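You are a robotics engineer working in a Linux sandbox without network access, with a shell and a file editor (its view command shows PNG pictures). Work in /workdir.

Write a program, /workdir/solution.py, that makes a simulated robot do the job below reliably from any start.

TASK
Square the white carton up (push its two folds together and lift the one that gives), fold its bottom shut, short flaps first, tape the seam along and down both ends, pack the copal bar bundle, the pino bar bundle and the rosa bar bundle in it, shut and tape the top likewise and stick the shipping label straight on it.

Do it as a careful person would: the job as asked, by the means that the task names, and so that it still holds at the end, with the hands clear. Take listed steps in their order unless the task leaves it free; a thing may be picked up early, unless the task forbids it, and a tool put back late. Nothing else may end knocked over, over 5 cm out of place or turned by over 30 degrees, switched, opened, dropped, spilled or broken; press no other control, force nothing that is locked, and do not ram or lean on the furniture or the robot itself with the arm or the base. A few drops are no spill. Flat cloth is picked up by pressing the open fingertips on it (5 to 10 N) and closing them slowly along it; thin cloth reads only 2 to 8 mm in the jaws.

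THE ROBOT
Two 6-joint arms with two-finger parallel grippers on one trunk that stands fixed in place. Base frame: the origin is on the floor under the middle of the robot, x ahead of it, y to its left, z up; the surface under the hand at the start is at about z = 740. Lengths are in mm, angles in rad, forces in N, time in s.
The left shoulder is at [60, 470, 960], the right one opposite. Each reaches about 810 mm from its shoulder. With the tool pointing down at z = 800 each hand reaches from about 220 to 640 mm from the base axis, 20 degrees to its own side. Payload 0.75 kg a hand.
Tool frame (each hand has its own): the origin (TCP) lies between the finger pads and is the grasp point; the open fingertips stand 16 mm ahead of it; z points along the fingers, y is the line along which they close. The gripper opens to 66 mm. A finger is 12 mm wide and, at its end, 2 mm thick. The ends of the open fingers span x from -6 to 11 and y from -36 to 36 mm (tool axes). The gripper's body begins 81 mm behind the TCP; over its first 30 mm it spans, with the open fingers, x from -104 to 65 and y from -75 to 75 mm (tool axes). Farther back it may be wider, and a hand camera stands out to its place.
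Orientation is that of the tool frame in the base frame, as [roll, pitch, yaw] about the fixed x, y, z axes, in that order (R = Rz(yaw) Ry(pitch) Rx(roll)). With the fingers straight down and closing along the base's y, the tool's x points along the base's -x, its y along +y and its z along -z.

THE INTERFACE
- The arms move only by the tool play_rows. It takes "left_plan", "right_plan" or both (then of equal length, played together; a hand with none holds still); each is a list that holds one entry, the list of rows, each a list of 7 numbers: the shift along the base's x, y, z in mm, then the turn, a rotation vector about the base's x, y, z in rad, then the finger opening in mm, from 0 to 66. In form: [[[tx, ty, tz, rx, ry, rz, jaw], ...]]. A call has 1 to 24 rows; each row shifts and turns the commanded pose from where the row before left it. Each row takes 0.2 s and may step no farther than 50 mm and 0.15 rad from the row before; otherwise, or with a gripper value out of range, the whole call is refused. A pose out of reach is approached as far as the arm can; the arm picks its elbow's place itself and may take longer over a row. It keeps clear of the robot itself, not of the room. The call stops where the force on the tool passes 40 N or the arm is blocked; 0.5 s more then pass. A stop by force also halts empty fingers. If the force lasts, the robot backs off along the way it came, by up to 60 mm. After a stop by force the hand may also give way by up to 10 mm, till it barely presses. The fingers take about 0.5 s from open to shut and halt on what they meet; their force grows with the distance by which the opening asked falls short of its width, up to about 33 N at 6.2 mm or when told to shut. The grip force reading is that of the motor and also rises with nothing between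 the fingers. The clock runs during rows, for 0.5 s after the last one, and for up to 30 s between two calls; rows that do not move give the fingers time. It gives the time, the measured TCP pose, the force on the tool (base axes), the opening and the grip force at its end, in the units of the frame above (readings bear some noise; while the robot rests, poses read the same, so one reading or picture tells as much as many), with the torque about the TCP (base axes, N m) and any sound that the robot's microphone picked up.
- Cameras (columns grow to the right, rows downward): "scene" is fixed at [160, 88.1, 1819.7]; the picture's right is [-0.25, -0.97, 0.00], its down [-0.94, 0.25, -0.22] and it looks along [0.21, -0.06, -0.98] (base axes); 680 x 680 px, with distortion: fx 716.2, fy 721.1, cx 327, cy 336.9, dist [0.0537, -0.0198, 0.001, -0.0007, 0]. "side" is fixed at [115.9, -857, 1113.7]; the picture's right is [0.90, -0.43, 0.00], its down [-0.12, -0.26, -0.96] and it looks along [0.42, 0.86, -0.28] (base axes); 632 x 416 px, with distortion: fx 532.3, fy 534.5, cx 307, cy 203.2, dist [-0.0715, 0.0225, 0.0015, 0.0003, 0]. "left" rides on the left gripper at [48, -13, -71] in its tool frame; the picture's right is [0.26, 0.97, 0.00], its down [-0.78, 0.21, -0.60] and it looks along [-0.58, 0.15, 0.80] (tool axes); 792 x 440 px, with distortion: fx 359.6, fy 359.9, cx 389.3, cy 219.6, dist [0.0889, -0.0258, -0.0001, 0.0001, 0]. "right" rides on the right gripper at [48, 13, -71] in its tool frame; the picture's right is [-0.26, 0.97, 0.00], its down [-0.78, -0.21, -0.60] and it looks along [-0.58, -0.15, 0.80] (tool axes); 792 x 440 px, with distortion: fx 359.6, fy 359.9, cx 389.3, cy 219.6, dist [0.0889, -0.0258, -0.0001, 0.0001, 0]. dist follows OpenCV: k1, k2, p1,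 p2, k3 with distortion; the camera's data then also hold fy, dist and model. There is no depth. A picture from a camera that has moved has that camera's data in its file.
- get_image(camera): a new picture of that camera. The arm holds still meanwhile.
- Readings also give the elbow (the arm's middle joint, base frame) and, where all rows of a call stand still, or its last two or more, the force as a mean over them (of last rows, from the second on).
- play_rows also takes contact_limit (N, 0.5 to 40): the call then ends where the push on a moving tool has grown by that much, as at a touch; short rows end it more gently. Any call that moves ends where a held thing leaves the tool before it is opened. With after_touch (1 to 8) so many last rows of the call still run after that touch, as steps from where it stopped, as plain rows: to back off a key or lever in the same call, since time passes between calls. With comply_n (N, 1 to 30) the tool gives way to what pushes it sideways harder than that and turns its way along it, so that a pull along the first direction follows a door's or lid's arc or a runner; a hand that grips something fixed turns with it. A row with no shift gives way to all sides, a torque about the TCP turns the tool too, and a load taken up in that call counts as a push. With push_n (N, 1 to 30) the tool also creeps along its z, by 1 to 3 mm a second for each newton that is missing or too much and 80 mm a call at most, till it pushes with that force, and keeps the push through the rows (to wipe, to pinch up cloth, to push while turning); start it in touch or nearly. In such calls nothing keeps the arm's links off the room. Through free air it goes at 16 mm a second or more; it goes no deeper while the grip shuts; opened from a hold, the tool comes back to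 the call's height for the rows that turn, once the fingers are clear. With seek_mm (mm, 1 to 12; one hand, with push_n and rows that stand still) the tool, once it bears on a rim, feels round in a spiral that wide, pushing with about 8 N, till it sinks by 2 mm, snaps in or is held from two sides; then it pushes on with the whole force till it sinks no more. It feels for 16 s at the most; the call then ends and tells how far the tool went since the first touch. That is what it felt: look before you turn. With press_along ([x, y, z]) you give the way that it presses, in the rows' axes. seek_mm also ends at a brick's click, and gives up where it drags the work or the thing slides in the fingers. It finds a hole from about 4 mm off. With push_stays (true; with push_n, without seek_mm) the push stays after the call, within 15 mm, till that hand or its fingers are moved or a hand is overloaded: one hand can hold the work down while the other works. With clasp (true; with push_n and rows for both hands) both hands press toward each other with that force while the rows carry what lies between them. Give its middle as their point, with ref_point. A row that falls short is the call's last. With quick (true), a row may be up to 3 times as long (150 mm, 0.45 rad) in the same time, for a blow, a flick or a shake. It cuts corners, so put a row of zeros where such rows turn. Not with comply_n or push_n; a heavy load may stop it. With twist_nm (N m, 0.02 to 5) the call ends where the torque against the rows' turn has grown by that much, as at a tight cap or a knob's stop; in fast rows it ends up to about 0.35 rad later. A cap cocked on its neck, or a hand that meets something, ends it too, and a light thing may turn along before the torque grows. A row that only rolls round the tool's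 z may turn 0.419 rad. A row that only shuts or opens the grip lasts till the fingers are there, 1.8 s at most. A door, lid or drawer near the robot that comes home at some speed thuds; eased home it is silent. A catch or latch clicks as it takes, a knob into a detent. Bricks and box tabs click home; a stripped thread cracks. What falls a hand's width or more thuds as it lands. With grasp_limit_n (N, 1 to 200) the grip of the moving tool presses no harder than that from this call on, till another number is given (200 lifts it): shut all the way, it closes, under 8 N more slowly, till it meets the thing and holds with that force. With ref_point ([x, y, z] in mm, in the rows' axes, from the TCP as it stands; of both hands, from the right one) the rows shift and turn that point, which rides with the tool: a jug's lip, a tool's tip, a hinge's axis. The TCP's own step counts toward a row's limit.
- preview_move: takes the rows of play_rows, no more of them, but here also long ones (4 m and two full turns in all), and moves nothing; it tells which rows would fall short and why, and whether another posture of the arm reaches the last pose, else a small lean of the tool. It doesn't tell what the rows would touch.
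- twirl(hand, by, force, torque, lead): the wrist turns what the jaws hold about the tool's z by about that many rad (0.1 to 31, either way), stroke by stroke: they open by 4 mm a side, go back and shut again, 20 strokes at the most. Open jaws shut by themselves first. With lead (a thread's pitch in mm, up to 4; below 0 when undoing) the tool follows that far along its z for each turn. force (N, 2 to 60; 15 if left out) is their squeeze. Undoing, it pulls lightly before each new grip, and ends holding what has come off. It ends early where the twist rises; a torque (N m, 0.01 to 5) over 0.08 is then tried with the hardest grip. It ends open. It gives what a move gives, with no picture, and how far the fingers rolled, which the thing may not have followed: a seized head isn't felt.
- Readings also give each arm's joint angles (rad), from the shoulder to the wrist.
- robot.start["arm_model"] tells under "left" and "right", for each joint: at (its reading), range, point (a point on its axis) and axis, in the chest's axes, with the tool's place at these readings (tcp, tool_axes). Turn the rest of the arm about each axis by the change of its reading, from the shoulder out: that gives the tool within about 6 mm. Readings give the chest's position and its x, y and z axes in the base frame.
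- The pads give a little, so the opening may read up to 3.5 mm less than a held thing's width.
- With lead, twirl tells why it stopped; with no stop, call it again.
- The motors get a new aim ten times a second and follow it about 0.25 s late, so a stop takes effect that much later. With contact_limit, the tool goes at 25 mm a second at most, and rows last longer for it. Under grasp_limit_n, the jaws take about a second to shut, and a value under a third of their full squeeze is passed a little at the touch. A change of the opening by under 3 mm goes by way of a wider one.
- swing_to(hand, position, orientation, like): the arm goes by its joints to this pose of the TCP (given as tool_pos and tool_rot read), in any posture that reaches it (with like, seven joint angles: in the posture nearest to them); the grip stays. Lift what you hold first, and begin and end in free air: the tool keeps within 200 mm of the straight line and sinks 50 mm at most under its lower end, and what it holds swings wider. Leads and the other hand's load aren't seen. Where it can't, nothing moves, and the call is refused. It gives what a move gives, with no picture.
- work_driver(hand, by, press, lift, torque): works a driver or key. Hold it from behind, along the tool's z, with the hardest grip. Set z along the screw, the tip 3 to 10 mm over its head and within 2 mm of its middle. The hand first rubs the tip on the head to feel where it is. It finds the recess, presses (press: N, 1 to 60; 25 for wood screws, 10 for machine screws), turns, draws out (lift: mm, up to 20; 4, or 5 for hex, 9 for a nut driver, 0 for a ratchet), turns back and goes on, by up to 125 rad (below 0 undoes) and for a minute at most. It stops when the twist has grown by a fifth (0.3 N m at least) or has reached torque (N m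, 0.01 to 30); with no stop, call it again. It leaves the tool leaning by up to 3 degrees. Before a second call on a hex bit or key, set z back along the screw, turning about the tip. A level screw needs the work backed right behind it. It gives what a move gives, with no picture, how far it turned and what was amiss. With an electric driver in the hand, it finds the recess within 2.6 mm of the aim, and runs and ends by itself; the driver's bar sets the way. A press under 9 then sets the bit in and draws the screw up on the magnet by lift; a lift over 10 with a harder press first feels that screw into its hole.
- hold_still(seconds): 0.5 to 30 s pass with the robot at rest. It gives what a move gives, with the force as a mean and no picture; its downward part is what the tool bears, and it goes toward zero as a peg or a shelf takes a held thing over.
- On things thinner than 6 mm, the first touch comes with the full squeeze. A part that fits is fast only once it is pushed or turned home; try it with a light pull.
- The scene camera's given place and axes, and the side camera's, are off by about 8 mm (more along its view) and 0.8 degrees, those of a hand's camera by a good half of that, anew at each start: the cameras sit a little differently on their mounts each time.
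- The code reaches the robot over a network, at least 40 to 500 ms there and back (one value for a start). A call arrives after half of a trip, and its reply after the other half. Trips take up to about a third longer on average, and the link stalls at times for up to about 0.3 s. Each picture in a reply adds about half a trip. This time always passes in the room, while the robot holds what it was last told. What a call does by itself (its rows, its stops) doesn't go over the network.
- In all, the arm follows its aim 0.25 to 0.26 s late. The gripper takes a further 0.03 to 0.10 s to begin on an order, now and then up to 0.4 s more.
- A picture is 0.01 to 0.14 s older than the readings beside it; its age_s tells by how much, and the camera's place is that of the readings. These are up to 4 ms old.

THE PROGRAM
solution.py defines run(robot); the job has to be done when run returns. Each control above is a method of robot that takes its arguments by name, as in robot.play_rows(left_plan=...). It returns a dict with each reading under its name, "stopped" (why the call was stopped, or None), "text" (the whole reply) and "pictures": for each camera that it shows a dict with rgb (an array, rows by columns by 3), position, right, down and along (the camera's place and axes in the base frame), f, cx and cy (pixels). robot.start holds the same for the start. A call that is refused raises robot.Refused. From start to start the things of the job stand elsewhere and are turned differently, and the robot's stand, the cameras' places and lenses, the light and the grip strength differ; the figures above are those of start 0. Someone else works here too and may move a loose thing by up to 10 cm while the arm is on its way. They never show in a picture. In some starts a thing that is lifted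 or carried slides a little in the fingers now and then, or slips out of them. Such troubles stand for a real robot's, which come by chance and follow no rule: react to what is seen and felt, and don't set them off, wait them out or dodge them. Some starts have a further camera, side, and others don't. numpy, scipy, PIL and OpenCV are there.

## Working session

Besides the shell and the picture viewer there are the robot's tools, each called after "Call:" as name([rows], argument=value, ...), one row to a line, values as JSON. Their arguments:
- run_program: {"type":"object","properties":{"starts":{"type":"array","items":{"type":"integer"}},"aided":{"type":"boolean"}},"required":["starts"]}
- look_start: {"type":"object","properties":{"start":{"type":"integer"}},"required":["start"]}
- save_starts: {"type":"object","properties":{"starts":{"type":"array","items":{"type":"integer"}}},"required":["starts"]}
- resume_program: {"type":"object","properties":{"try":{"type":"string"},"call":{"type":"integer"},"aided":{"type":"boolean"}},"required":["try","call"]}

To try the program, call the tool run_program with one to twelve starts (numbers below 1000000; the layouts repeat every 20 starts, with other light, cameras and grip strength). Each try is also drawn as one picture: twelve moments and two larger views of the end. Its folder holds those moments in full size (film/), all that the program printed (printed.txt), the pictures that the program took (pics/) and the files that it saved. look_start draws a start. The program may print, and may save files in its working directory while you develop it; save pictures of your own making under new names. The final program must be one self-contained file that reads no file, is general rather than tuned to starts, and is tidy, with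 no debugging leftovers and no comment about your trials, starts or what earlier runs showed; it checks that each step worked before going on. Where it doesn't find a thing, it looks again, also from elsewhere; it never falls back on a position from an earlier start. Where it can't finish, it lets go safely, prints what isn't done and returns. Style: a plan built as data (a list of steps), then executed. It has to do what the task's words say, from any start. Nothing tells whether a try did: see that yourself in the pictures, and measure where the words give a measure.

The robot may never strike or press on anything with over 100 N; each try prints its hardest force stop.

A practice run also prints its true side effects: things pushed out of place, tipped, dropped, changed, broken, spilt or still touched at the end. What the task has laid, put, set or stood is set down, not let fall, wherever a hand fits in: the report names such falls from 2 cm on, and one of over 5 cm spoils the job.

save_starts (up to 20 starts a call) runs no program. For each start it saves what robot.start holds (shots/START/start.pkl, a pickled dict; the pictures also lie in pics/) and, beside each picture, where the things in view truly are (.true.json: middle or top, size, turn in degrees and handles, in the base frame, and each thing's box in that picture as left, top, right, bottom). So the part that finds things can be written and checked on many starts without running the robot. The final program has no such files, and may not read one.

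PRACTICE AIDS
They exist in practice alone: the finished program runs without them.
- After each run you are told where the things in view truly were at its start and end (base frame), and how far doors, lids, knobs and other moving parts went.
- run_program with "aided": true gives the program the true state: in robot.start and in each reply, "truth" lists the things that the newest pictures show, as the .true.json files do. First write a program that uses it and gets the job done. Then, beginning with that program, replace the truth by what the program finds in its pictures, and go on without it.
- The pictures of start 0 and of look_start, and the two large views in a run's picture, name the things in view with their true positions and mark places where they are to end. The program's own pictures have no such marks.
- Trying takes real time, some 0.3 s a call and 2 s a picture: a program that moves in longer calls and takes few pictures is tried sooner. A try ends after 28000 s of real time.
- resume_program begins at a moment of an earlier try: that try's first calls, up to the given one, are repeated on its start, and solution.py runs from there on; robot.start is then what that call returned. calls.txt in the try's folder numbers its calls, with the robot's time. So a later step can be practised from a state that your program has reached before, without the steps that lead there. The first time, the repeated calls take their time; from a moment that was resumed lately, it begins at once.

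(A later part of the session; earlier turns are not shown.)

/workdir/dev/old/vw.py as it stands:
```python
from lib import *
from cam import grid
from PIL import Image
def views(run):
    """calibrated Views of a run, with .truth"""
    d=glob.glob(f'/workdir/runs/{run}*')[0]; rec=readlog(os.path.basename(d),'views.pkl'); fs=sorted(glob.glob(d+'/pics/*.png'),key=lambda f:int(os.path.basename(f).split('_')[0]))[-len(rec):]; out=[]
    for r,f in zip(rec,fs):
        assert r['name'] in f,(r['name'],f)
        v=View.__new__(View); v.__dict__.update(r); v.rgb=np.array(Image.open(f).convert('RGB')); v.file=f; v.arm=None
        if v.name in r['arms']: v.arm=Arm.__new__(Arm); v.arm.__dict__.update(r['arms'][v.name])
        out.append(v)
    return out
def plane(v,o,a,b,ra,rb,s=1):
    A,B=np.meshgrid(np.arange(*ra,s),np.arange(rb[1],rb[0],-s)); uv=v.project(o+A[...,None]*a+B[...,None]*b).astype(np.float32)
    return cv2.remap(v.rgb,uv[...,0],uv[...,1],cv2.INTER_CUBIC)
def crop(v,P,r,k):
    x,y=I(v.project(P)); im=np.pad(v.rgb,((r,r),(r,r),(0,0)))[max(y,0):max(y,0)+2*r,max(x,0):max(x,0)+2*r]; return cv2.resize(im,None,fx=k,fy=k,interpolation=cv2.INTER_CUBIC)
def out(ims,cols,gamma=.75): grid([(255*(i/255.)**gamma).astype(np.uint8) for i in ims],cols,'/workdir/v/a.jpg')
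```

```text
truly, at the end (base frame, mm): white carton middle [352.0, -131.0, 854.0], turned 141.0 degrees; copal bar bundle middle [578.0, 220.0, 753.0], turned -90.0 degrees; white carton inside top [311.0, -183.0, 896.0], turned 141.0 degrees; pino bar bundle middle [338.0, 293.0, 753.0], turned -90.0 degrees; rosa bar bundle middle [360.0, 218.0, 753.0], turned -90.0 degrees; shipping label middle [544.0, 97.0, 815.0], turned -106.0 degrees; white carton back bottom flap middle [286.0, -220.0, 927.0], turned to 41.9 degrees (shut 90.0, open 0.0); white carton back wall middle [272.0, -237.0, 854.0], turned to 88.4 degrees (shut 90.0, open 0.0); white carton right bottom flap middle [255.0, -137.0, 902.0], turned to 83.8 degrees (shut 90.0, open 0.0); white carton front bottom flap middle [352.0, -131.0, 935.0], turned to 2.0 degrees (shut 90.0, open 0.0); white carton left bottom flap middle [369.0, -231.0, 898.0], turned to 91.2 degrees (shut 90.0, open 0.0); white carton right wall middle [229.0, -117.0, 854.0], turned to 91.6 degrees (shut 90.0, open 0.0); white carton left wall middle [395.0, -251.0, 854.0], turned to 91.6 degrees (shut 90.0, open 0.0); white carton back top flap middle [272.0, -236.0, 773.0], turned to 1.7 degrees (shut 90.0, open 0.0); white carton right top flap middle [229.0, -117.0, 777.0], turned to 0.0 degrees (shut 90.0, open 0.0); white carton left top flap middle [395.0, -250.0, 777.0], turned to 1.2 degrees (shut 90.0, open 0.0)
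truly, parts that move: white carton back wall turns from 90 (shut) to 0 (open) degrees: 178 at the start, 45 to 178 on the way, 88.4 at the end; white carton left wall turns from 90 (shut) to 0 (open) degrees: 2 at the start, 2 to 135 on the way, 91.6 at the end; white carton front bottom flap turns from 90 (shut) to 0 (open) degrees: 0 at the start, 0 to 14 on the way, 2 at the end; white carton back bottom flap turns from 90 (shut) to 0 (open) degrees: 0 at the start, 0 to 77.1 on the way, 41.9 at the end; white carton left bottom flap turns from 90 (shut) to 0 (open) degrees: 0 at the start, 0 to 151.9 on the way, 91.2 at the end; white carton front top flap turns from 90 (shut) to 0 (open) degrees: 0 at the start, 0 to 17.1 on the way, 3 at the end; white carton back top flap turns from 90 (shut) to 0 (open) degrees: 0 at the start, -3.9 to 5.8 on the way, 1.7 at the end; white carton left top flap turns from 90 (shut) to 0 (open) degrees: 0 at the start, 0 to 1.3 on the way, 1.2 at the end

start 57: the program ran to its end; ended at 163 s after 112 calls; force stops 2, the hardest at 40 N; side effects: none; picture: runs/066_start57/film.png
truly, at the start (base frame, mm): white carton middle [350.0, -34.0, 742.0], turned -86.0 degrees; copal bar bundle middle [479.0, 112.0, 753.0], turned -94.0 degrees; white carton inside top [308.0, -36.0, 808.0], turned -86.0 degrees; pino bar bundle middle [376.0, 180.0, 753.0], turned -95.0 degrees; rosa bar bundle middle [376.0, 319.0, 753.0], turned -74.0 degrees; shipping label middle [549.0, 239.0, 815.0], turned -108.0 degrees; white carton left wall middle [347.0, 6.0, 748.0], turned to 2.0 degrees (shut 90.0, open 0.0); white carton left top flap middle [425.0, 11.0, 748.0], turned to 0.0 degrees (shut 90.0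, open 0.0); white carton left bottom flap middle [270.0, 1.0, 748.0], turned to 0.0 degrees (shut 90.0, open 0.0); white carton front top flap middle [431.0, -28.0, 742.0], turned to 0.0 degrees (shut 90.0, open 0.0); white carton front bottom flap middle [269.0, -39.0, 742.0], turned to 0.0 degrees (shut 90.0, open 0.0); white carton back wall middle [359.0, -163.0, 750.0], turned to 178.0 degrees (shut 90.0, open 0.0); white carton back top flap middle [440.0, -158.0, 750.0], turned to 0.0 degrees (shut 90.0, open 0.0); white carton back bottom flap middle [277.0, -169.0, 750.0], turned to 0.0 degrees (shut 90.0, open 0.0); white carton right wall middle [361.0, -204.0, 744.0], turned to 2.0 degrees (shut 90.0, open 0.0); white carton right top flap middle [438.0, -198.0, 744.0], turned to -0.0 degrees (shut 90.0, open 0.0)
truly, at the end (base frame, mm): white carton middle [359.0, -51.0, 742.0], turned -86.0 degrees; copal bar bundle middle [575.0, 350.0, 753.0], turned -88.0 degrees; white carton inside top [317.0, -54.0, 808.0], turned -86.0 degrees; pino bar bundle middle [376.0, 180.0, 753.0], turned -95.0 degrees; rosa bar bundle middle [376.0, 319.0, 753.0], turned -74.0 degrees; shipping label middle [549.0, 239.0, 815.0], turned -108.0 degrees; white carton back bottom flap middle [286.0, -187.0, 750.0], turned to 0.0 degrees (shut 90.0, open 0.0); white carton right bottom flap middle [293.0, -226.0, 744.0], turned to 0.2 degrees (shut 90.0, open 0.0); white carton back wall middle [368.0, -181.0, 750.0], turned to 178.0 degrees (shut 90.0, open 0.0); white carton right wall middle [370.0, -221.0, 744.0], turned to 2.0 degrees (shut 90.0, open 0.0); white carton left bottom flap middle [279.0, -17.0, 748.0], turned to 0.0 degrees (shut 90.0, open 0.0);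 white carton front bottom flap middle [278.0, -57.0, 742.0], turned to 0.0 degrees (shut 90.0, open 0.0); white carton left wall middle [356.0, -11.0, 748.0], turned to 2.0 degrees (shut 90.0, open 0.0); white carton back top flap middle [449.0, -175.0, 750.0], turned to 0.0 degrees (shut 90.0, open 0.0); white carton right top flap middle [448.0, -216.0, 744.0], turned to 0.0 degrees (shut 90.0, open 0.0); white carton left top flap middle [433.0, -6.0, 748.0], turned to 0.0 degrees (shut 90.0, open 0.0)
truly, parts that move: white carton left wall turns from 90 (shut) to 0 (open) degrees: 2 at the start, 2 to 6.1 on the way, 2 at the end; white carton left top flap turns from 90 (shut) to 0 (open) degrees: 0 at the start, 0 to 0 on the way, 0 at the end; white carton left bottom flap turns from 90 (shut) to 0 (open) degrees: 0 at the start, 0 to 0 on the way, 0 at the end; white carton front top flap turns from 90 (shut) to 0 (open) degrees: 0 at the start, 0 to 0 on the way, 0 at the end; white carton front bottom flap turns from 90 (shut) to 0 (open) degrees: 0 at the start, 0 to 0 on the way, 0 at the end; white carton back wall turns from 90 (shut) to 0 (open) degrees: 178 at the start, 173.9 to 178 on the way, 178 at the end; white carton back top flap turns from 90 (shut) to 0 (open) degrees: 0 at the start, 0 to 0 on the way, 0 at the end; white carton back bottom flap turns from 90 (shut) to 0 (open) degrees: 0 at the start, 0 to 0 on the way, 0 at the end
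```

```bash
cd /workdir/dev; ./p 066 150 | grep -v "^=[0-4] " | cut -c1-170
```

```text
05:01
--- 066_start48
=5 bring #80 122s
=6 square_up #94 137s [388 -99 -88]
floors {'l': -1.2,'r': -0.2}
!! Could not square the carton: the fold does not give.
=5 bring #123 174s [388 -88 -89]
=6 square_up #123 174s
floors {'l': -1.4,'r': -0.1}
!! Could not square the carton: the fold does not give.
!! Not done: square the carton; brace the long top flaps; stand the carton bottom up; place the carton to shut its bottom; fold the short bottom flaps
END [390 -82 -90] low [0 0 0 0] copal[-299 -85 0]/0/0 pino[-267 109 0]/-65/0 rosa[-320 31 0]/-45/0 label[-225 227 75]/75/0
END #155 213s real 370 cpu 35
--- 066_start49
=5 bring #103 163s
=6 square_up #118 183s [386 -105 -81]
floors {'l': -0.8,'r': -0.6}
#136 play_rows | l [358 -3 741] F[-1 1 1] w0 | r [410 -339 744] F[0 -2 0] w0
!! Could not square the carton: a move was cut short (stopped in row 5 (left hand): the force on the tool passed its limit at 40 N (the readings are f
=5 bring #147 222s [389 -98 -82]
=6 square_up #147 222s
floors {'l': -0.5,'r': -0.7}
!! Could not square the carton: the fold does not give.
!! Not done: square the carton; brace the long top flaps; stand the carton bottom up; place the carton to shut its bottom; fold the short bottom flaps
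END [391 -89 -81] low [0 0 0 0] copal[-278 213 0]/82/0 pino[-205 182 0]/81/0 rosa[-322 16 0]/57/0 label[-100 168 75]/82/0
END #177 266s real 429 cpu 37
--- 066_start50
=5 bring #57 125s [295 -85 -73]
=6 square_up #72 148s [385 -120 -87]
floors {'l': 1.0,'r': 3.0}
sc #102 [385 -136 -87] k0 z71 o91 f[0 0 0 0] s[7,7] moved[2 -15 0]
=7 brace_top_flaps #102 209s [385 -136 -87] k-0 z69 o92 f[0 0 0 0]
sc #110 [387 -132 -95] k0 z70 o87 f[0 0 0 0] s[6,6] moved[2 4 -8]
=8 stand_up #110 228s [387 -133 -95] k-0 z69 o88 f[0 0 0 0]
sc #116 [380 -135 -96] k0 z72 o89 f[0 0 0 0] s[6,6] moved[-6 -3 -1] err[-7 -2 3 -1 2 0 0 0 0] BAD
sc #126 [342 -148 -12] k-90 z115 o88 f[3 -3 -2 1] s[6,1] moved[7 1 4]
=9 bring #126 270s [343 -149 -12] k-90 z114 o88 f[0 0 1 0]
sc #133 [340 -149 -12] k-90 z117 o88 f[2 -2 -2 3] s[5,0] moved[-1 0 0]
sc #142 [339 -148 -47] k-89 z115 o90 f[5 -2 -4 3] s[6,1] moved[2 2 -1]
=10 fold_short_flaps #142 311s [339 -150 -47] k-90 z114 o90 f[0 0 1 2]
sc #155 [345 -156 -47] k-90 z114 o88 f[2 84 -2 85] s[6,6] moved[6 -7 0]
=11 fold_long_flaps #155 353s [344 -157 -47] k-90 z114 o88 f[-1 85 0 86]
sc #166 [344 -151 -53] k-89 z115 o90 f[90 90 90 90] s[7,7] moved[-1 4 -5]
=12 take_gun #166 385s [346 -154 -52] k-90 z114 o88 f[90 90 90 90]
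=13 tape_seam #176 412s [347 -154 -52] k-90 z114 o88 f[90 90 90 90]
plan tape the seam (8,-60,48) m2 r.reach[80]
grip gun #183 meant[46 0 -17]/49.0/0.0 seen[50 7 -23]/50.8/1.1 true[45 -1 -15]/50.1/0.0 s[3] w21.6 roller err[-5 -11 6] BAD
plan tape the seam (8,-60,48) m-2 r.reach[80]
heard #184 {'rip': 1}
heard #185 {'rip': 2}
heard #189 {'snap': 1}
=14 return_gun #192 457s [242 98 -89] k-89 z115 o90 f[42 87 52 86]
see gun #200 [312 -489 -21] s[5,6] moved[4 13 -15] err[-10 4 2 -2] BAD
=15 check_tape #200 474s [242 97 -89] k-90 z114 o90 f[42 87 52 86]
LOST carton #224 [0,1,3,1,1,0,5,0,2,1,0,2] [242 97 -89] k-90 z114 o90 f[42 87 52 86]
!! Could not check the tape on the bottom: the tape has gaps.
sc #238 [242 98 -89] k-90 z116 o90 f[39 86 54 87] s[7,2] moved[0 1 0]
=9 bring #238 538s
sc #247 [335 -148 -45] k-90 z114 o91 f[39 84 51 84] s[7,7] moved[-2 2 1]
sc #254 [336 -151 -45] k-89 z114 o91 f[39 83 51 83] s[6,6] moved[-1 -1 1]
sc #261 [337 -151 -46] k-89 z115 o90 f[39 86 50 85] s[7,7] moved[1 0 0]
=10 fold_short_flaps #261 584s [337 -152 -45] k-90 z114 o90 f[42 87 52 86]
=11 fold_long_flaps #261 584s
sc #272 [334 -149 -45] k-89 z115 o92 f[90 90 91 90] s[7,7] moved[-3 2 0]
=12 take_gun #272 617s [337 -151 -45] k-90 z114 o89 f[90 90 90 90]
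see gun #277 [313 -489 -21] s[5,5] moved[-10 3 -2] err[-10 3 2 -2] BAD
=13 tape_seam #282 643s
grip gun #289 meant[45 -1 -15]/50.1/0.0 seen[51 8 -25]/50.4/1.4 true[47 -1 -18]/48.4/-0.5 s[3] w21.6 roller err[-5 -15 0] BAD
heard #290 {'rip': 2}
heard #291 {'rip': 3}
heard #294 {'rip': 1,'snap': 1}
heard #296 {'snap': 1}
=14 return_gun #298 687s [336 -149 -45] k-90 z114 o89 f[90 90 90 90]
=15 check_tape #306 704s
sc #312 [336 -148 -45] k-90 z116 o89 f[91 90 91 90] s[7,7] moved[2 1 0]
!! Could not check the tape on the bottom: the tape has gaps.
sc #321 [335 -147 -45] k-89 z115 o91 f[91 90 91 90] s[6,6] moved[-1 1 0]
!! Not done: check the tape on the bottom; place the carton to turn it over; turn the carton over; place the carton to pack it; spread the long top fl
END [337 -149 -45] k-90 z114 o89 f[90 90 90 90] low [1 0 0 1] copal[-372 352 0]/44/0 pino[-268 250 0]/23/0 rosa[-276 337 0]/41/0 label[-99 330 75]/59/
END #321 732s real 1115 cpu 74
--- 066_start51
=5 bring #80 132s
=6 square_up #108 174s [353 -101 -88]
floors {'l': 0.9,'r': 1.2}
sc #138 [353 -121 -88] k0 z70 o91 f[0 0 0 0] s[8] moved[-1 -20 0]
=7 brace_top_flaps #138 225s [352 -123 -88] k-0 z69 o92 f[0 0 0 0]
sc #146 [355 -117 -94] k0 z70 o85 f[0 0 0 0] s[7,7] moved[2 3 -6]
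=8 stand_up #146 240s [355 -119 -94] k0 z69 o86 f[0 0 0 1]
sc #152 [355 -117 -94] k0 z70 o85 f[0 0 0 0] s[7,7] moved[0 0 0]
LOST carton #174 [1,2,2,2,2,1,2,0,1,0,1,1] [373 -119 -88] k0 z69 o85 f[0 0 0 1]
!! Could not stand the carton bottom up: the carton does not stand bottom up.
sc #188 [373 -117 -87] k0 z70 o85 f[0 0 0 1] s[8] moved[0 1 0]
=8 stand_up #188 308s [373 -119 -88] k-0 z69 o85 f[0 0 2 0]
sc #194 [374 -118 -88] k0 z70 o85 f[0 0 0 1] s[8] moved[0 -1 0]
sc #204 [385 -147 -17] k-90 z114 o84 f[-1 -1 0 0] s[7,1] moved[10 1 8]
=9 bring #204 341s [385 -148 -17] k-90 z114 o84 f[0 0 1 0]
sc #211 [384 -147 -17] k-90 z114 o84 f[-2 1 0 -2] s[6,2] moved[-1 0 0]
sc #221 [358 -152 -41] k-90 z114 o90 f[-1 -1 1 1] s[7,1] moved[3 -2 -1]
=10 fold_short_flaps #221 373s [359 -152 -41] k-90 z114 o90 f[0 0 1 0]
sc #234 [362 -155 -42] k-90 z114 o88 f[0 77 3 90] s[8] moved[3 -3 0]
=11 fold_long_flaps #234 411s [362 -156 -41] k-90 z114 o88 f[0 78 0 92]
LOST carton #255 [2,1,1,4,1,1,1,1,0,0,1,1] [323 -188 -51] k-90 z114 o88 f[20 102 2 91]
!! Could not fold the long bottom flaps: a long flap stands open.
sc #269 [327 -173 -57] k-90 z113 o88 f[17 75 4 89] s[8] moved[5 14 -7]
=9 bring #269 471s [328 -174 -57] k-90 z114 o88 f[18 78 2 91]
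sc #276 [354 -153 -38] k-90 z114 o87 f[17 78 4 90] s[8] moved[-1 -3 2]
sc #283 [354 -151 -37] k-89 z114 o87 f[17 78 5 90] s[8] moved[-1 -1 3]
sc #290 [354 -151 -37] k-90 z114 o87 f[18 77 3 90] s[8] moved[1 0 0]
=10 fold_short_flaps #290 500s [355 -152 -37] k-90 z114 o87 f[18 78 2 91]
sc #303 [355 -152 -37] k-89 z114 o88 f[19 77 2 91] s[8] moved[1 -1 0]
=11 fold_long_flaps #303 537s [356 -153 -37] k-90 z114 o88 f[18 78 2 92]
LOST carton #324 [2,1,2,1,2,2,1,1,0,0,1,1] [315 -185 -50] k-90 z114 o89 f[20 96 3 92]
!! Could not fold the long bottom flaps: a long flap stands open.
sc #338 [314 -184 -50] k-90 z113 o88 f[20 76 4 90] s[8] moved[-2 1 0]
!! Not done: fold the long bottom flaps; take the tape gun for the bottom; tape the bottom; lay the tape gun back after the bottom; check the tape on 
END [314 -184 -50] k-90 z114 o88 f[20 78 3 92] low [5 0 1 -1] copal[-185 350 0]/64/0 pino[-342 326 0]/74/0 rosa[-284 279 0]/73/0 label[-29 292 75]/45/
END #338 597s real 932 cpu 71
--- 066_start52
=5 bring #103 176s [450 -235 -79]
=6 square_up #131 238s [350 -137 -82]
floors {'l': 3.0,'r': 0.2}
#146 play_rows | l [323 -33 743] F[-1 1 6] w0 | r [372 -373 746] F[0 -2 0] w0
!! Could not square the carton: a move was cut short (stopped in row 5 (left hand): the force on the tool passed its limit at 40 N (the readings are f
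=5 bring #157 278s [354 -132 -82]
=6 square_up #157 278s
floors {'l': 3.0,'r': 0.0}
#176 play_rows | l [327 -30 743] F[0 1 5] w0 | r [372 -370 747] F[0 -2 0] w0
!! Could not square the carton: a move was cut short (stopped in row 5 (left hand): the force on the tool passed its limit at 40 N (the readings are f
!! Not done: square the carton; brace the long top flaps; stand the carton bottom up; place the carton to shut its bottom; fold the short bottom flaps
END [357 -128 -83] low [0 0 0 0] copal[-316 218 0]/82/0 pino[-245 192 0]/82/0 rosa[-355 25 0]/58/0 label[-75 172 75]/-86/0
END #187 322s real 529 cpu 59
--- 066_start53
=5 bring #80 128s [450 -221 -84]
=6 square_up #94 152s [348 -121 -77]
floors {'l': -1.6,'r': 0.7}
!! Could not square the carton: the fold does not give.
=5 bring #123 192s [347 -112 -76]
=6 square_up #123 192s
floors {'l': -1.5,'r': 0.7}
#141 play_rows | l [309 -16 741] F[-1 2 0] w0 | r [389 -345 742] F[2 -2 -1] w0
!! Could not square the carton: a move was cut short (stopped in row 5 (left hand): the force on the tool passed its limit at 41 N (the readings are f
!! Not done: square the carton; brace the long top flaps; stand the carton bottom up; place the carton to shut its bottom; fold the short bottom flaps
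END [347 -97 -77] low [0 0 0 0] copal[-322 6 0]/-13/0 pino[-196 224 0]/78/0 rosa[-295 89 0]/2/0 label[-69 185 75]/79/0
END #152 227s real 381 cpu 41
--- 066_start54
=5 bring #103 166s [420 -193 -127]
=6 square_up #130 205s [372 -96 -90]
floors {'l': 0.4,'r': 0.4}
!! Could not square the carton: the fold does not give.
=5 bring #157 247s [373 -87 -91]
=6 square_up #157 247s
floors {'l': 0.5,'r': 0.5}
#173 play_rows | l [361 19 740] F[2 0 2] w0 | r [355 -321 743] F[-2 -2 0] w0
!! Could not square the carton: a move was cut short (stopped in row 5 (left hand): the force on the tool passed its limit at 40 N (the readings are f
!! Not done: square the carton; brace the long top flaps; stand the carton bottom up; place the carton to shut its bottom; fold the short bottom flaps
END [381 -75 -92] low [0 0 0 0] copal[-313 106 0]/42/0 pino[-274 -71 0]/42/0 rosa[-294 27 0]/42/0 label[-128 148 75]/87/0
END #184 284s real 458 cpu 40
--- 066_start55
=5 bring #81 156s [320 -150 -102]
=6 square_up #96 178s [386 -101 -88]
floors {'l': 0.7,'r': -0.4}
LOST carton #140 [2,2,2,1,1,2,2,2,1,0,2,2] [378 -122 -83]
!! Could not square the carton: the carton is not square.
=5 bring #154 277s [378 -123 -83]
=6 square_up #154 277s
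floors {'l': 0.6,'r': 0.8}
LOST carton #197 [2,2,2,1,0,2,2,3,1,0,2,2] [375 -135 -80]
!! Could not square the carton: the carton is not square.
!! Not done: square the carton; brace the long top flaps; stand the carton bottom up; place the carton to shut its bottom; fold the short bottom flaps
END [375 -135 -80] low [0 0 0 0] copal[-488 28 0]/-75/0 pino[-357 146 0]/-11/0 rosa[-373 31 0]/-41/0 label[-280 205 75]/54/0
END #211 375s real 611 cpu 48
--- 066_start56
=5 bring #103 168s [387 -192 -100]
=6 square_up #103 168s
floors {'l': 0.1,'r': -0.4}
sc #132 [384 -206 -101] k0 z70 o91 f[0 0 0 0] s[8] moved[-2 -14 0]
=7 brace_top_flaps #132 222s [385 -206 -100] k-0 z69 o91 f[0 0 0 0]
sc #140 [385 -197 -107] k0 z70 o82 f[0 0 0 0] s[7,7] moved[1 9 -6]
=8 stand_up #140 239s [386 -196 -107] k0 z69 o81 f[0 0 0 1]
sc #146 [385 -196 -107] k0 z69 o82 f[0 0 0 0] s[7,3] moved[1 1 0]
sc #156 [356 -175 -23] k-90 z114 o88 f[2 -3 2 1] s[6,1] moved[9 1 2]
=9 bring #156 291s [356 -177 -23] k-90 z114 o90 f[1 0 1 0]
sc #163 [356 -176 -23] k-89 z114 o90 f[2 1 6 1] s[5,1] moved[0 -1 0]
sc #172 [355 -148 -40] k-90 z114 o89 f[1 -3 -2 2] s[6,1] moved[0 2 0]
=10 fold_short_flaps #172 322s [354 -149 -39] k-90 z114 o89 f[1 -1 1 1]
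sc #185 [356 -150 -40] k-90 z114 o88 f[2 78 0 90] s[6,1] moved[1 -2 0]
=11 fold_long_flaps #185 362s [355 -151 -39] k-90 z114 o88 f[0 79 0 92]
sc #196 [312 -178 -48] k-88 z115 o92 f[90 90 90 90] s[1,1,0,5] moved[-44 -29 -8] err[1 1 0 0 0 77 3 53 -1] BAD
!! Could not fold the long bottom flaps: a long flap stands open.
sc #205 [323 -147 -56] k-90 z115 o90 f[4 84 35 90] s[7,7] moved[11 32 -8]
=9 bring #205 407s [322 -148 -56] k-90 z114 o90 f[2 85 37 91]
sc #212 [353 -150 -40] k-89 z114 o90 f[5 82 34 92] s[8] moved[-2 0 0]
sc #219 [354 -149 -40] k-89 z113 o90 f[5 83 34 92] s[8] moved[-1 1 0]
sc #226 [353 -149 -40] k-89 z114 o90 f[3 83 36 90] s[7,1] moved[0 0 0]
=10 fold_short_flaps #226 439s [354 -149 -40] k-90 z114 o90 f[2 84 37 91]
=11 fold_long_flaps #226 439s
#230 play_rows | l [327 -126 930] F[-4 4 -1] w54 | r [325 -150 903] F[1 0 2] w0
!! Could not fold the long bottom flaps: a move was cut short (stopped in row 4 (left hand): the held thing left the tool; the commanded pose is now t
sc #241 [315 -185 -39] k-90 z114 o91 f[4 82 41 90] s[2,2,7] moved[-38 -36 1]
!! Not done: fold the long bottom flaps; take the tape gun for the bottom; tape the bottom; lay the tape gun back after the bottom; check the tape on 
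END [315 -186 -39] k-90 z114 o92 f[2 84 42 91] low [3 0 2 1] copal[-46 481 0]/39/0 pino[-279 388 0]/39/0 rosa[-214 343 0]/39/0 label[5 364 75]/23/0
END #241 472s real 725 cpu 59
--- 066_start57
=5 bring #57 99s [351 -34 -87]
=6 square_up #57 99s
floors {'l': 1.3,'r': 1.1}
#74 play_rows | l [332 71 742] F[-1 3 7] w0 | r [352 -271 750] F[1 -2 1] w0
!! Could not square the carton: a move was cut short (stopped in row 2 (left hand): the force on the tool passed its limit at 40 N (the readings are f
=5 bring #85 131s [357 -38 -87]
=6 square_up #85 131s
floors {'l': 1.4,'r': 1.0}
#101 play_rows | l [338 66 742] F[1 0 6] w0 | r [356 -275 768] F[0 -2 1] w0
!! Could not square the carton: a move was cut short (stopped in row 9 (left hand): the force on the tool passed its limit at 40 N (the readings are f
!! Not done: square the carton; brace the long top flaps; stand the carton bottom up; place the carton to shut its bottom; fold the short bottom flaps
END [360 -52 -86] low [0 0 0 0] copal[-386 243 0]/88/0 pino[-230 33 0]/81/0 rosa[-368 43 0]/-78/0 label[-277 210 75]/68/0
END #112 162s real 285 cpu 31
```

```bash
cd /workdir/dev; export OMP_NUM_THREADS=1; cat cl.py; python3 cl.py 066_48 100 116;  python3 cl.py 066_55 105 118; python3 cl.py 066_56 110 124
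```

```text
# cl.py RUN_start n0 n1 : hands in the box frame (u,n,z) per call
from vw import *
def show(r,n0,n1):
    d=rundir(r); g=loads(d+'/marks.pkl')[-1]['rig']
    for e in loads(d+'/log.pkl'):
        if n0<=e['n']<=n1:
            g.robot=Spy.__new__(Spy); g.robot.truth=e['truth']; c=g.true('carton') or g.carton; foot,u,n=c.axes; F=vec(u,n,Z); rows=[len(v[0]) for k,v in e['args'].items() if 'plan' in k]
            log(e['n'],e['control'][:4],rows,cstr(c),*[f"| {a.name[0]} {I(F@(a.tip-foot))} lag{I(F@(a.goal[0]-a.pose[0]))} F{I(F@a.force)} w{a.width:.0f}"+(f' q{np.round(a.read,2).tolist()}' if 'q' in os.environ else '') for a in e['arms'] if a.name[0] in os.environ.get('A','lr')],e['heard'],e['text'][:0])
a=sys.argv[1:]
for r,n0,n1 in zip(a[::3],a[1::3],a[2::3]): show(r,int(n0),int(n1))
101 play [1,1] [388 -99 -88] | l [-120 -13 89] lag[2 -1 1] F[0 0 1] w0 | r [250 -15 94] lag[2 0 0] F[0 -1 1] w0
102 play [6,6] [388 -99 -88] | l [-117 -11 7] lag[-1 -3 -3] F[-2 -2 2] w0 | r [250 -14 3] lag[2 -2 -1] F[0 -1 2] w0
103 play [1,1] [388 -99 -88] | l [-117 -11 5] lag[-1 -3 -2] F[-2 -2 2] w0 | r [250 -14 1] lag[1 -1 -1] F[0 -1 2] w0
104 play [1,1] [388 -99 -88] | l [-118 -11 4] lag[-1 -3 -3] F[-2 -2 1] w0 | r [251 -14 0] lag[1 -1 -2] F[2 -6 7] w0
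105 play [1] [388 -99 -88] | l [-117 -11 2] lag[-1 -3 -2] F[-2 -1 1] w0 | r [251 -14 0] lag[1 -1 -2] F[2 -6 8] w0
106 play [1] [389 -99 -88] | l [-117 -11 1] lag[-1 -3 -3] F[-1 -2 3] w0 | r [251 -14 0] lag[1 -2 -2] F[2 -6 10] w0
107 play [1] [389 -99 -88] | l [-117 -11 -1] lag[-1 -3 -2] F[-2 -2 2] w0 | r [251 -14 0] lag[1 -2 -2] F[3 -7 10] w0
108 play [1] [389 -99 -88] | l [-117 -11 -1] lag[-1 -3 -4] F[-2 -1 1] w0 | r [251 -14 0] lag[1 -2 -1] F[2 -6 10] w0
109 play [1] [389 -99 -88] | l [-116 -10 -1] lag[-2 -4 -5] F[-2 -2 4] w0 | r [251 -14 0] lag[1 -2 -1] F[2 -7 10] w0
110 play [7,7] [389 -97 -89] | l [-102 -15 0] lag[0 -1 -1] F[-4 -3 2] w0 | r [237 -12 5] lag[1 -2 -2] F[2 -1 1] w0
111 play [1] [389 -97 -89] | l [-103 -15 -1] lag[0 -1 0] F[-5 -3 2] w0 | r [237 -12 3] lag[1 -2 -1] F[3 -2 3] w0
112 play [5,5] [389 -96 -89] | l [-101 -15 -1] lag[-1 -1 0] F[-32 -3 10] w0 | r [237 -12 3] lag[1 -3 -1] F[30 -3 1] w0
113 play [17,17] [389 -80 -88] | l [-84 -14 -1] lag[-2 -1 0] F[-17 -3 11] w0 | r [245 -11 77] lag[-8 -7 -7] F[22 -1 2] w0
114 play [8,8] [388 -98 -89] | l [-102 -15 -1] lag[-1 -1 0] F[-2 -2 2] w0 | r [236 -12 3] lag[0 1 -1] F[1 -1 1] w0
115 play [8] [388 -100 -89] | l [-123 -13 56] lag[1 -2 -2] F[4 3 -2] w10 | r [236 -12 2] lag[-2 0 0] F[0 0 1] w0
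116 play [8] [388 -87 -89] | l [-111 -15 57] lag[2 -1 -3] F[2 2 -3] w10 | r [259 -11 60] lag[1 0 -1] F[-1 -1 -2] w10
105 play [1,1] [386 -101 -88] | l [-118 -13 6] lag[-1 -2 -4] F[-3 -1 2] w0 | r [251 -19 8] lag[0 1 -1] F[1 -2 2] w0
106 play [1,1] [386 -101 -88] | l [-118 -13 4] lag[-1 -2 -3] F[-2 -1 2] w0 | r [251 -18 7] lag[0 0 -2] F[0 -2 2] w0
107 play [1,1] [386 -101 -88] | l [-118 -13 3] lag[-1 -2 -3] F[-2 -1 2] w0 | r [251 -19 5] lag[0 1 -2] F[0 -2 2] w0
108 play [1,1] [386 -101 -88] | l [-118 -13 2] lag[-1 -2 -4] F[-3 -3 1] w0 | r [251 -17 4] lag[-1 -1 -2] F[1 -1 2] w0
109 play [1,1] [386 -101 -88] | l [-118 -13 1] lag[-1 -2 -4] F[-3 -2 3] w0 | r [251 -17 2] lag[-1 -1 -2] F[1 -2 2] w0
110 play [1,1] [386 -101 -88] | l [-118 -13 1] lag[-1 -2 -6] F[-5 -3 6] w0 | r [251 -16 1] lag[-1 -2 -2] F[1 -2 2] w0
111 play [1] [386 -101 -88] | l [-117 -13 1] lag[-2 -2 -6] F[-5 -3 6] w0 | r [251 -16 0] lag[-1 -2 -2] F[1 -3 4] w0
112 play [10,10] [386 -103 -89] | l [-109 -14 3] lag[2 -3 -2] F[-3 -3 2] w0 | r [233 -17 11] lag[0 0 -1] F[1 -3 1] w0
113 play [1] [385 -104 -88] | l [-109 -12 2] lag[1 -2 -2] F[-3 -2 1] w0 | r [230 -18 11] lag[2 -1 -2] F[0 -2 2] w0
114 play [1] [385 -105 -88] | l [-109 -11 2] lag[0 -2 -2] F[-3 -2 1] w0 | r [229 -18 11] lag[2 -2 -2] F[1 -3 2] w0
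115 play [1] [385 -105 -88] | l [-109 -11 3] lag[0 -2 -2] F[-2 -2 2] w0 | r [229 -18 10] lag[1 -1 -2] F[1 -2 2] w0
116 play [5,5] [378 -123 -83] | l [-103 -16 11] lag[-23 21 -10] F[-2 -2 1] w0 | r [188 -32 12] lag[24 2 -4] F[0 -2 1] w0
117 play [16,16] [378 -123 -83] | l [-114 -4 6] lag[-12 9 -5] F[1 1 1] w0 | r [185 -28 76] lag[9 0 -5] F[1 -1 -3] w0
118 play [14,14] [378 -122 -83] | l [-122 2 2] lag[-4 3 -1] F[1 1 0] w0 | r [95 -25 121] lag[2 7 10] F[2 -3 1] w0
110 play [1,1] [386 -192 -100] | l [-119 -14 94] lag[-1 0 -4] F[2 3 -2] w0 | r [249 -20 98] lag[1 2 1] F[1 3 -2] w0
111 play [7,7] [386 -192 -100] | l [-117 -14 9] lag[-3 -1 -5] F[-2 -2 2] w0 | r [248 -19 8] lag[2 2 -1] F[0 -3 2] w0
112 play [1,1] [386 -192 -100] | l [-117 -13 7] lag[-3 -1 -5] F[-2 -2 1] w0 | r [248 -16 7] lag[2 -1 -2] F[0 -1 2] w0
113 play [1,1] [386 -192 -100] | l [-117 -13 5] lag[-3 -1 -4] F[-2 -2 2] w0 | r [248 -17 5] lag[2 0 -1] F[0 -2 2] w0
114 play [1,1] [386 -192 -100] | l [-117 -13 4] lag[-3 -1 -4] F[-3 -3 2] w0 | r [248 -16 3] lag[2 -1 -1] F[0 -1 2] w0
115 play [1,1] [386 -192 -100] | l [-117 -13 3] lag[-3 -1 -5] F[-1 0 2] w0 | r [248 -16 2] lag[2 -1 -1] F[0 -2 1] w0
116 play [1,1] [386 -192 -100] | l [-117 -14 0] lag[-3 -1 -4] F[-4 -3 1] w0 | r [248 -16 0] lag[2 -1 -1] F[0 -1 2] w0
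117 play [1,1] [386 -192 -100] | l [-117 -13 0] lag[-3 -1 -5] F[-4 -4 4] w0 | r [248 -15 0] lag[2 -2 -2] F[3 -4 8] w0
118 play [1] [386 -192 -100] | l [-116 -13 0] lag[-3 -2 -6] F[-5 -5 5] w0 | r [248 -15 0] lag[2 -2 -2] F[2 -5 10] w0
119 play [9,9] [388 -191 -100] | l [-106 -14 3] lag[2 -2 -3] F[-7 -6 1] w0 | r [236 -16 8] lag[0 0 0] F[4 1 0] w0
120 play [5,5] [388 -191 -101] | l [-106 -14 2] lag[2 -3 -2] F[-31 -2 8] w0 | r [236 -16 8] lag[0 0 0] F[32 2 1] w0
121 play [15,15] [389 -192 -100] k0 z69 o33 f[0 0 0 0] | l [-106 -14 2] lag[2 -3 -2] F[-13 -1 6] w0 | r [215 -16 74] lag[2 -3 -3] F[10 0 1] w0
122 play [14,14] [388 -193 -102] k-0 z69 o84 f[0 0 0 0] | l [-110 -14 0] lag[4 -5 0] F[-9 -1 5] w0 | r [120 -14 132] lag[-3 -1 0] F[15 -7 19] w0
123 play [8] [388 -193 -101] k-0 z69 o86 f[0 0 0 0] | l [-229 -19 169] lag[1 -1 -4] F[1 4 0] w0 | r [115 -15 132] lag[2 -1 -1] F[4 -1 14] w0
124 play [24] [388 -194 -101] k0 z69 o135 f[0 0 0 0] | l [-231 -19 170] lag[3 0 -4] F[2 4 0] w0 | r [14 -18 97] lag[83 2 59] F[3 -1 7] w0
```

```bash
cd /workdir/dev; cat e65.py; ./o 065 200 | head -60
```

```text
def x_sq(g):
    L,R=g.arms
    down,*_=approach(g,'carton',squaring)
    u=g.carton.axes[1]; g.go({R:[Way(by=6*u)]}); g.go({L:down[L],R:[changed(down[R][0],tip=down[R][0].tip+6*u),down[R][1]]}); fl=g.feel_down()
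    for dl,dr in (0,-2),(0,-.5),(0,5.5),(0,4),(0,1),(0,2.5),(2,1),(2,2.5),(3.5,2.5):
        foot,u,n=g.true('carton').axes; A=foot-15*n-107*u+Z*(fl[L]+dl); C=foot-15*n+237*u+Z*(fl[R]+5.5+dr); dn=0 if dl else 5
        g.go({L:[Way(tip=A-6*u+.7*Z,speed=20),Way(tip=A+2*u+.7*Z,speed=15),stay(),Way(tip=A,push=6*u-dn*Z)],R:[Way(tip=C+6*u),Way(tip=C-2*u),stay(),Way(tip=C,push=-6*u)]})
        s=f'dl{dl} dr{dr} zl{L.tip[2]-740-fl[L]:.1f} zr{R.tip[2]-740-fl[R]:.1f} d{norm(L.tip-R.tip):.0f} o{g.true("carton").opened}'
        for F in 14,24,34:
            g.go({L:[Way(tip=A,push=F*u-5*Z,rows=3)],R:[Way(tip=C,push=-F*u),Way(tip=C+3*Z,push=-F*u+2*Z,rows=3),stay(2)]})
            s+=f' | F{F}: {-L.force@u:.0f}/{R.force@u:.0f} z{R.tip[2]-740-fl[R]:.0f} d{norm(L.tip-R.tip):.0f} o{g.true("carton").opened} fw{g.robot.truth["white carton"]["centre"][2]-742:.0f}'
            if g.true('carton').opened>3.5 or norm(L.tip-R.tip)<330: break
        log(s)
        g.go({L:[Way(tip=A,rows=3),Way(tip=A-8*u+Z)],R:[Way(tip=C),Way(tip=C+10*u)]})
        foot,u,n=g.true('carton').axes; P=foot-15*n+150*u+Z*10
        g.go({R:[Way(by=30*Z),Way(tip=P+20*Z),Way(tip=P,push=-5*Z,rows=2),stay(8),Way(tip=P+20*Z),Way(tip=P+100*u+20*Z),Way(by=-22*Z)]})
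PLAN[6:]=[Step('x',x_sq)]
05:01
--- 065_start40
=0 calibrate #0 0s [482 -105 -108]
=1 survey #32 61s
survey z0.7 front 232.0
=2 make_room #34 61s [487 -105 -108]
=3 make_room #34 61s
=4 make_room #34 61s
see copal #37 [369 85 3] s[8] moved[2 1 0] err[1 1 -1 0]
choose lay [480 245 0] m12 0s
see copal #42 [368 84 2] s[8] moved[-1 -1 -1] err[0 0 0 -1]
grip copal #50 meant[0 0 14]/10.0/0.0 seen[-1 0 15]/10.6/-0.0 true[1 0 14]/10.0/-0.0 s[7] w33.1
see copal #57 [475 250 0] s[7,8] moved[-5 5 0] err[-2 0 -1 0]
=5 bring #57 118s
choose work [369 -100 -88] m10 1s
see carton #63 [487 -105 -108] s[9] moved[-1 0 0] err[0 0 0 0]
see carton #72 [372 -95 -89] s[9] moved[3 5 -1] err[0 0 2 0]
=6 x_sq #72 140s [372 -96 -89]
see carton #78 [372 -95 -89] s[8] moved[0 0 0] err[0 0 1 0]
floors {'l': -0.6,'r': 1.1}
dl0 dr-2 zl-0.0 zr4.7 d340 o2.0 | F14: 5/7 z10 d340 o2.0 fw1 | F24: 14/14 z10 d340 o2.0 fw1 | F34: 17/21 z10 d339 o3.6 fw0
dl0 dr-0.5 zl-0.1 zr7.4 d341 o2.0 | F14: 4/6 z12 d340 o2.0 fw1 | F24: 11/13 z11 d339 o4.0 fw0
dl0 dr5.5 zl-0.2 zr11.8 d339 o2.0 | F14: -3/-1 z18 d332 o2.0 fw0 | F24: -1/-0 z19 d321 o2.0 fw0
dl0 dr4 zl-0.1 zr10.5 d340 o2.0 | F14: 4/5 z15 d339 o2.0 fw1 | F24: -2/-0 z17 d321 o2.0 fw0
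dl0 dr1 zl2.1 zr5.3 d340 o2.0 | F14: 4/7 z11 d340 o2.0 fw1 | F24: 11/14 z13 d339 o4.5 fw0
dl0 dr2.5 zl-0.1 zr7.4 d341 o2.0 | F14: 3/5 z14 d340 o2.0 fw2 | F24: 11/13 z14 d340 o5.0 fw0
dl2 dr1 zl4.0 zr6.2 d340 o2.0 | F14: 5/7 z11 d340 o2.0 fw1 | F24: 12/15 z11 d340 o2.1 fw1 | F34: 18/21 z12 d339 o4.2 fw0
dl2 dr2.5 zl2.2 zr7.7 d339 o2.0 | F14: 6/7 z12 d339 o2.0 fw1 | F24: 11/13 z13 d339 o4.5 fw0
dl3.5 dr2.5 zl5.3 zr7.8 d340 o2.0 | F14: 3/7 z13 d339 o2.0 fw1 | F24: 13/15 z14 d339 o2.0 fw2 | F34: 18/19 z15 d339 o2.1 fw2
!! The carton is packed,taped and labelled.
END [365 -97 -89] low [0 0 0 0] copal[-344 120 0]/89/0 pino[-244 8 0]/89/0 rosa[-408 -4 0]/-8/0 label[-223 145 75]/-89/0
END #139 305s real 540 cpu 30
--- 065_start44
=0 calibrate #0 0s [377 -93 -88]
=1 survey #32 54s [378 -93 -88]
survey z-0.3 front 192.0
=2 make_room #34 54s [390 -98 -88]
=3 make_room #34 54s
see pino #37 [312 147 -20] s[8] moved[2 0 0] err[0 1 -1 0]
choose lay [380 245 25] m11 0s
see pino #42 [312 148 -20] s[8] moved[0 1 0] err[0 2 -2 0]
grip pino #50 meant[0 0 14]/10.0/-0.0 seen[-1 0 14]/10.9/0.0 true[0 4 13]/10.0/0.0 s[7] w33.2
see pino #57 [379 244 27] s[8] moved[-1 -1 2] err[-1 3 -1 1]
=4 make_room #57 105s
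see copal #60 [364 56 8] s[7,7] moved[0 0 0] err[-1 0 -1 0]
choose lay [500 350 0] m11 1s
see copal #65 [364 58 9] s[8] moved[0 2 1] err[0 2 -2 0]
grip copal #73 meant[0 0 14]/10.0/0.0 seen[-2 0 17]/11.2/0.0 true[0 2 16]/10.0/0.0 s[7] w33.2
see copal #80 [500 352 1] s[8] moved[0 2 1] err[2 2 -1 2]
=5 bring #80 131s
=6 x_sq #80 131s
see carton #86 [389 -97 -88] s[9] moved[-1 0 0] err[-1 1 0 0]
floors {'l': 1.2,'r': 0.4}
dl0 dr-2 zl2.2 zr4.0 d340 o2.0 | F14: 4/6 z9 d340 o2.0 fw1 | F24: 11/15 z9 d340 o2.0 fw1 | F34: 19/22 z10 d340 o2.0 fw1
dl0 dr-0.5 zl1.9 zr4.3 d340 o2.0 | F14: 5/8 z11 d340 o2.0 fw2 | F24: 11/15 z13 d340 o2.0 fw2 | F34: 17/22 z12 d340 o5.6 fw0
dl0 dr5.5 zl1.3 zr12.7 d340 o2.0 | F14: -1/-0 z19 d332 o2.0 fw0 | F24: -2/-1 z19 d320 o2.0 fw0
dl0 dr4 zl2.0 zr11.0 d340 o2.0 | F14: -1/-1 z16 d332 o2.0 fw0 | F24: -2/-0 z18 d322 o2.0 fw0
dl0 dr1 zl1.6 zr7.6 d341 o2.0 | F14: 3/6 z12 d340 o2.0 fw1 | F24: 9/12 z12 d340 o4.3 fw0
dl0 dr2.5 zl2.2 zr9.3 d341 o2.0 | F14: -4/0 z14 d333 o2.0 fw0 | F24: -3/-0 z14 d320 o2.0 fw1
dl2 dr1 zl4.3 zr8.8 d341 o2.0 | F14: -3/-0 z12 d333 o2.0 fw0 | F24: -1/0 z13 d321 o2.0 fw0
```

```bash
cd /workdir/dev; export OMP_NUM_THREADS=1; python3 cl.py 066_51 222 240 | cut -c1-190; python3 cl.py 066_56 186 191 066_56 227 230 066_50 156 161| cut -c1-190; cat lo.py
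```

```text
222 play [24,24] [359 -152 -41] k-90 z114 o90 f[0 0 1 0] | l [-166 25 283] lag[6 -24 -12] F[-3 3 0] w0 | r [101 -23 299] lag[25 23 -26] F[-1 -4 -2] w0
223 play [8,8] [359 -152 -41] k-90 z114 o90 f[0 0 1 0] | l [-158 2 274] lag[-1 -1 -3] F[-4 3 -2] w0 | r [126 -1 275] lag[-1 0 -1] F[-2 -5 -2] w0
224 play [24,24] [361 -156 -41] k-90 z114 o88 f[0 129 1 152] | l [-81 1 139] lag[-27 0 131] F[3 1 10] w0 | r [81 2 122] lag[-24 -1 149] F[-4 -1 2] w0
225 play [24,24] [362 -156 -41] k-90 z114 o88 f[0 130 1 152] | l [-81 1 139] lag[-28 0 131] F[4 0 12] w0 | r [81 2 121] lag[-24 -1 150] F[-3 0 1] w0
226 play [24,24] [362 -156 -41] k-90 z114 o88 f[0 130 1 152] | l [-81 1 139] lag[-28 0 132] F[4 -1 12] w0 | r [81 2 121] lag[-24 -1 150] F[-4 -1 3] w0
227 play [8,8] [362 -156 -41] k-90 z114 o88 f[0 78 0 92] | l [-106 4 278] lag[0 -2 -6] F[-1 1 -2] w0 | r [55 3 275] lag[1 -2 -4] F[-1 -1 -1] w0
228 play [24,24] [362 -156 -41] k-90 z114 o88 f[0 78 0 92] | l [-163 60 308] lag[-29 22 8] F[5 -1 2] w66 | r [-13 -187 321] lag[-3 -16 -6] F[1 1 3] w66
229 play [10,10] [362 -156 -41] k-90 z114 o88 f[0 78 0 92] | l [-194 81 317] lag[1 0 -2] F[4 -2 2] w66 | r [-19 -202 315] lag[3 0 0] F[0 2 2] w66
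230 hold [] [362 -156 -41] k-90 z114 o88 f[0 78 0 92] | l [-194 82 317] lag[1 0 -2] F[3 -2 2] w66 | r [-19 -202 315] lag[3 0 1] F[0 1 1] w66
235 play [24,24] [362 -156 -41] k-90 z114 o88 f[0 78 0 92] | l [-34 65 305] lag[1 -2 -4] F[-6 0 -1] w54 | r [-27 -116 298] lag[4 26 -11] F[-1 -2 -2] w0
236 play [8,8] [362 -156 -41] k-90 z114 o88 f[0 78 0 92] | l [-33 66 305] lag[0 -2 -4] F[-5 2 -1] w54 | r [-26 -88 289] lag[2 -1 -2] F[-1 -2 -1] w0
237 play [20,20] [397 -137 -53] k-89 z112 o87 f[37 81 1 92] | l [-24 17 210] lag[-14 -63 -31] F[-5 21 19] w56 | r [-32 -72 163] lag[7 8 2] F[0 -19 11] w0
238 play [8] [398 -137 -53] k-89 z112 o87 f[42 82 1 92] | l [-25 10 197] lag[-15 -58 -29] F[2 15 20] w57 | r [-32 -71 162] lag[6 7 3] F[-1 -14 11] w0
239 play [5] [323 -188 -51] k-90 z114 o88 f[20 96 2 91] | l [-38 44 160] lag[4 -2 8] F[-2 1 3] w54 | r [-5 -61 254] lag[0 -1 1] F[1 2 0] w0
240 play [24] [323 -188 -51] k-90 z114 o88 f[20 99 2 91] | l [-39 44 158] lag[5 -2 9] F[0 1 3] w54 | r [12 -131 304] lag[10 -21 12] F[0 0 -2] w66
186 play [24,24] [355 -151 -39] k-90 z114 o88 f[0 79 0 92] | l [-31 67 303] lag[-1 -2 -2] F[-5 2 -1] w54 | r [-26 -115 299] lag[4 26 -12] F[0 -2 -1] w0
187 play [8,8] [355 -151 -39] k-90 z114 o88 f[0 79 0 92] | l [-31 67 303] lag[-2 -2 -2] F[-1 0 0] w54 | r [-24 -88 289] lag[1 -1 -1] F[-1 -2 -1] w0
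188 play [19,19] [370 -144 -54] k-89 z112 o93 f[2 84 49 92] | l [-22 45 188] lag[-12 -68 -10] F[2 17 9] w56 | r [-18 -34 190] lag[-3 -4 -25] F[10 -15 28] w0
189 play [8] [313 -178 -48] k-89 z115 o93 f[14 88 77 91] | l [-25 49 169] lag[-1 -6 -2] F[6 1 14] w54 | r [-15 26 163] lag[3 1 2] F[0 0 5] w0
190 play [5] [311 -180 -48] k-89 z115 o93 f[13 87 37 91] | l [-25 49 170] lag[0 -4 -2] F[2 1 13] w54 | r [2 -57 251] lag[0 -1 4] F[1 3 0] w0
191 play [24] [311 -179 -48] k-89 z116 o92 f[13 87 37 91] | l [-26 49 170] lag[1 -4 -2] F[2 1 13] w54 | r [16 -129 303] lag[9 -21 13] F[0 1 -1] w66
227 play [24,24] [354 -149 -40] k-90 z114 o90 f[2 84 37 91] | l [-36 66 303] lag[0 -4 -2] F[-6 0 -1] w54 | r [-23 -116 299] lag[3 25 -12] F[-1 -2 0] w0
228 play [8,8] [354 -149 -40] k-90 z114 o90 f[2 84 37 91] | l [-35 66 303] lag[0 -4 -3] F[-4 0 -1] w54 | r [-21 -90 289] lag[0 -1 -1] F[-1 -2 -1] w0
229 play [20,20] [323 -186 -38] k-90 z114 o92 f[2 88 73 91] | l [-34 49 185] lag[1 -1 -6] F[-1 2 10] w55 | r [-20 30 163] lag[1 -1 2] F[0 2 5] w0
230 play [8] [321 -186 -39] k-90 z114 o93 f[2 88 74 91] | l [-33 51 190] lag[0 0 0] F[-5 1 -1] w54 | r [-20 30 163] lag[0 0 0] F[1 0 2] w0
156 play [24,24] [344 -157 -47] k-90 z114 o88 f[-1 85 0 86] | l [-32 65 301] lag[-1 -1 -1] F[-7 1 -1] w54 | r [-21 -119 300] lag[-3 28 -14] F[0 -2 -2] w0
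157 play [10,10] [344 -157 -47] k-90 z114 o88 f[-1 85 0 86] | l [-31 65 302] lag[-1 -1 -1] F[-5 0 -1] w54 | r [-27 -88 289] lag[3 -2 -3] F[0 -2 -1] w0
158 play [20,20] [346 -155 -52] k-90 z114 o88 f[87 90 88 90] | l [-29 4 182] lag[-2 -10 -4] F[-1 4 8] w54 | r [-24 -25 167] lag[3 1 -2] F[2 -3 8] w0
159 play [8] [346 -155 -52] k-90 z114 o88 f[90 90 90 90] | l [-33 -10 170] lag[0 2 -2] F[5 -1 12] w54 | r [-24 -25 165] lag[3 1 0] F[0 1 6] w0
160 play [5] [346 -155 -52] k-90 z114 o88 f[90 90 90 90] | l [-34 -10 170] lag[0 2 -2] F[5 -1 12] w54 | r [-13 -113 254] lag[0 0 1] F[0 2 1] w0
161 play [24] [346 -155 -52] k-90 z114 o88 f[90 90 90 90] | l [-34 -10 170] lag[1 2 -2] F[6 -1 11] w54 | r [18 -170 300] lag[16 -32 15] F[0 1 -3] w66
from vw import *
a=sys.argv[1:]
for r,n0,n1 in zip(a[::3],a[1::3],a[2::3]):
    last=None
    for e in loads(rundir(r)+'/log.pkl'):
        if int(n0)<=e['n']<=int(n1):
            T=e['truth']; s=[(T[f'{s} top flap']['now'] if T[f'{s} top flap']['n']==e['n'] else '?') for s in('front','right','back','left')]
            if s!=last: log(r,e['n'],s)
            last=s
```

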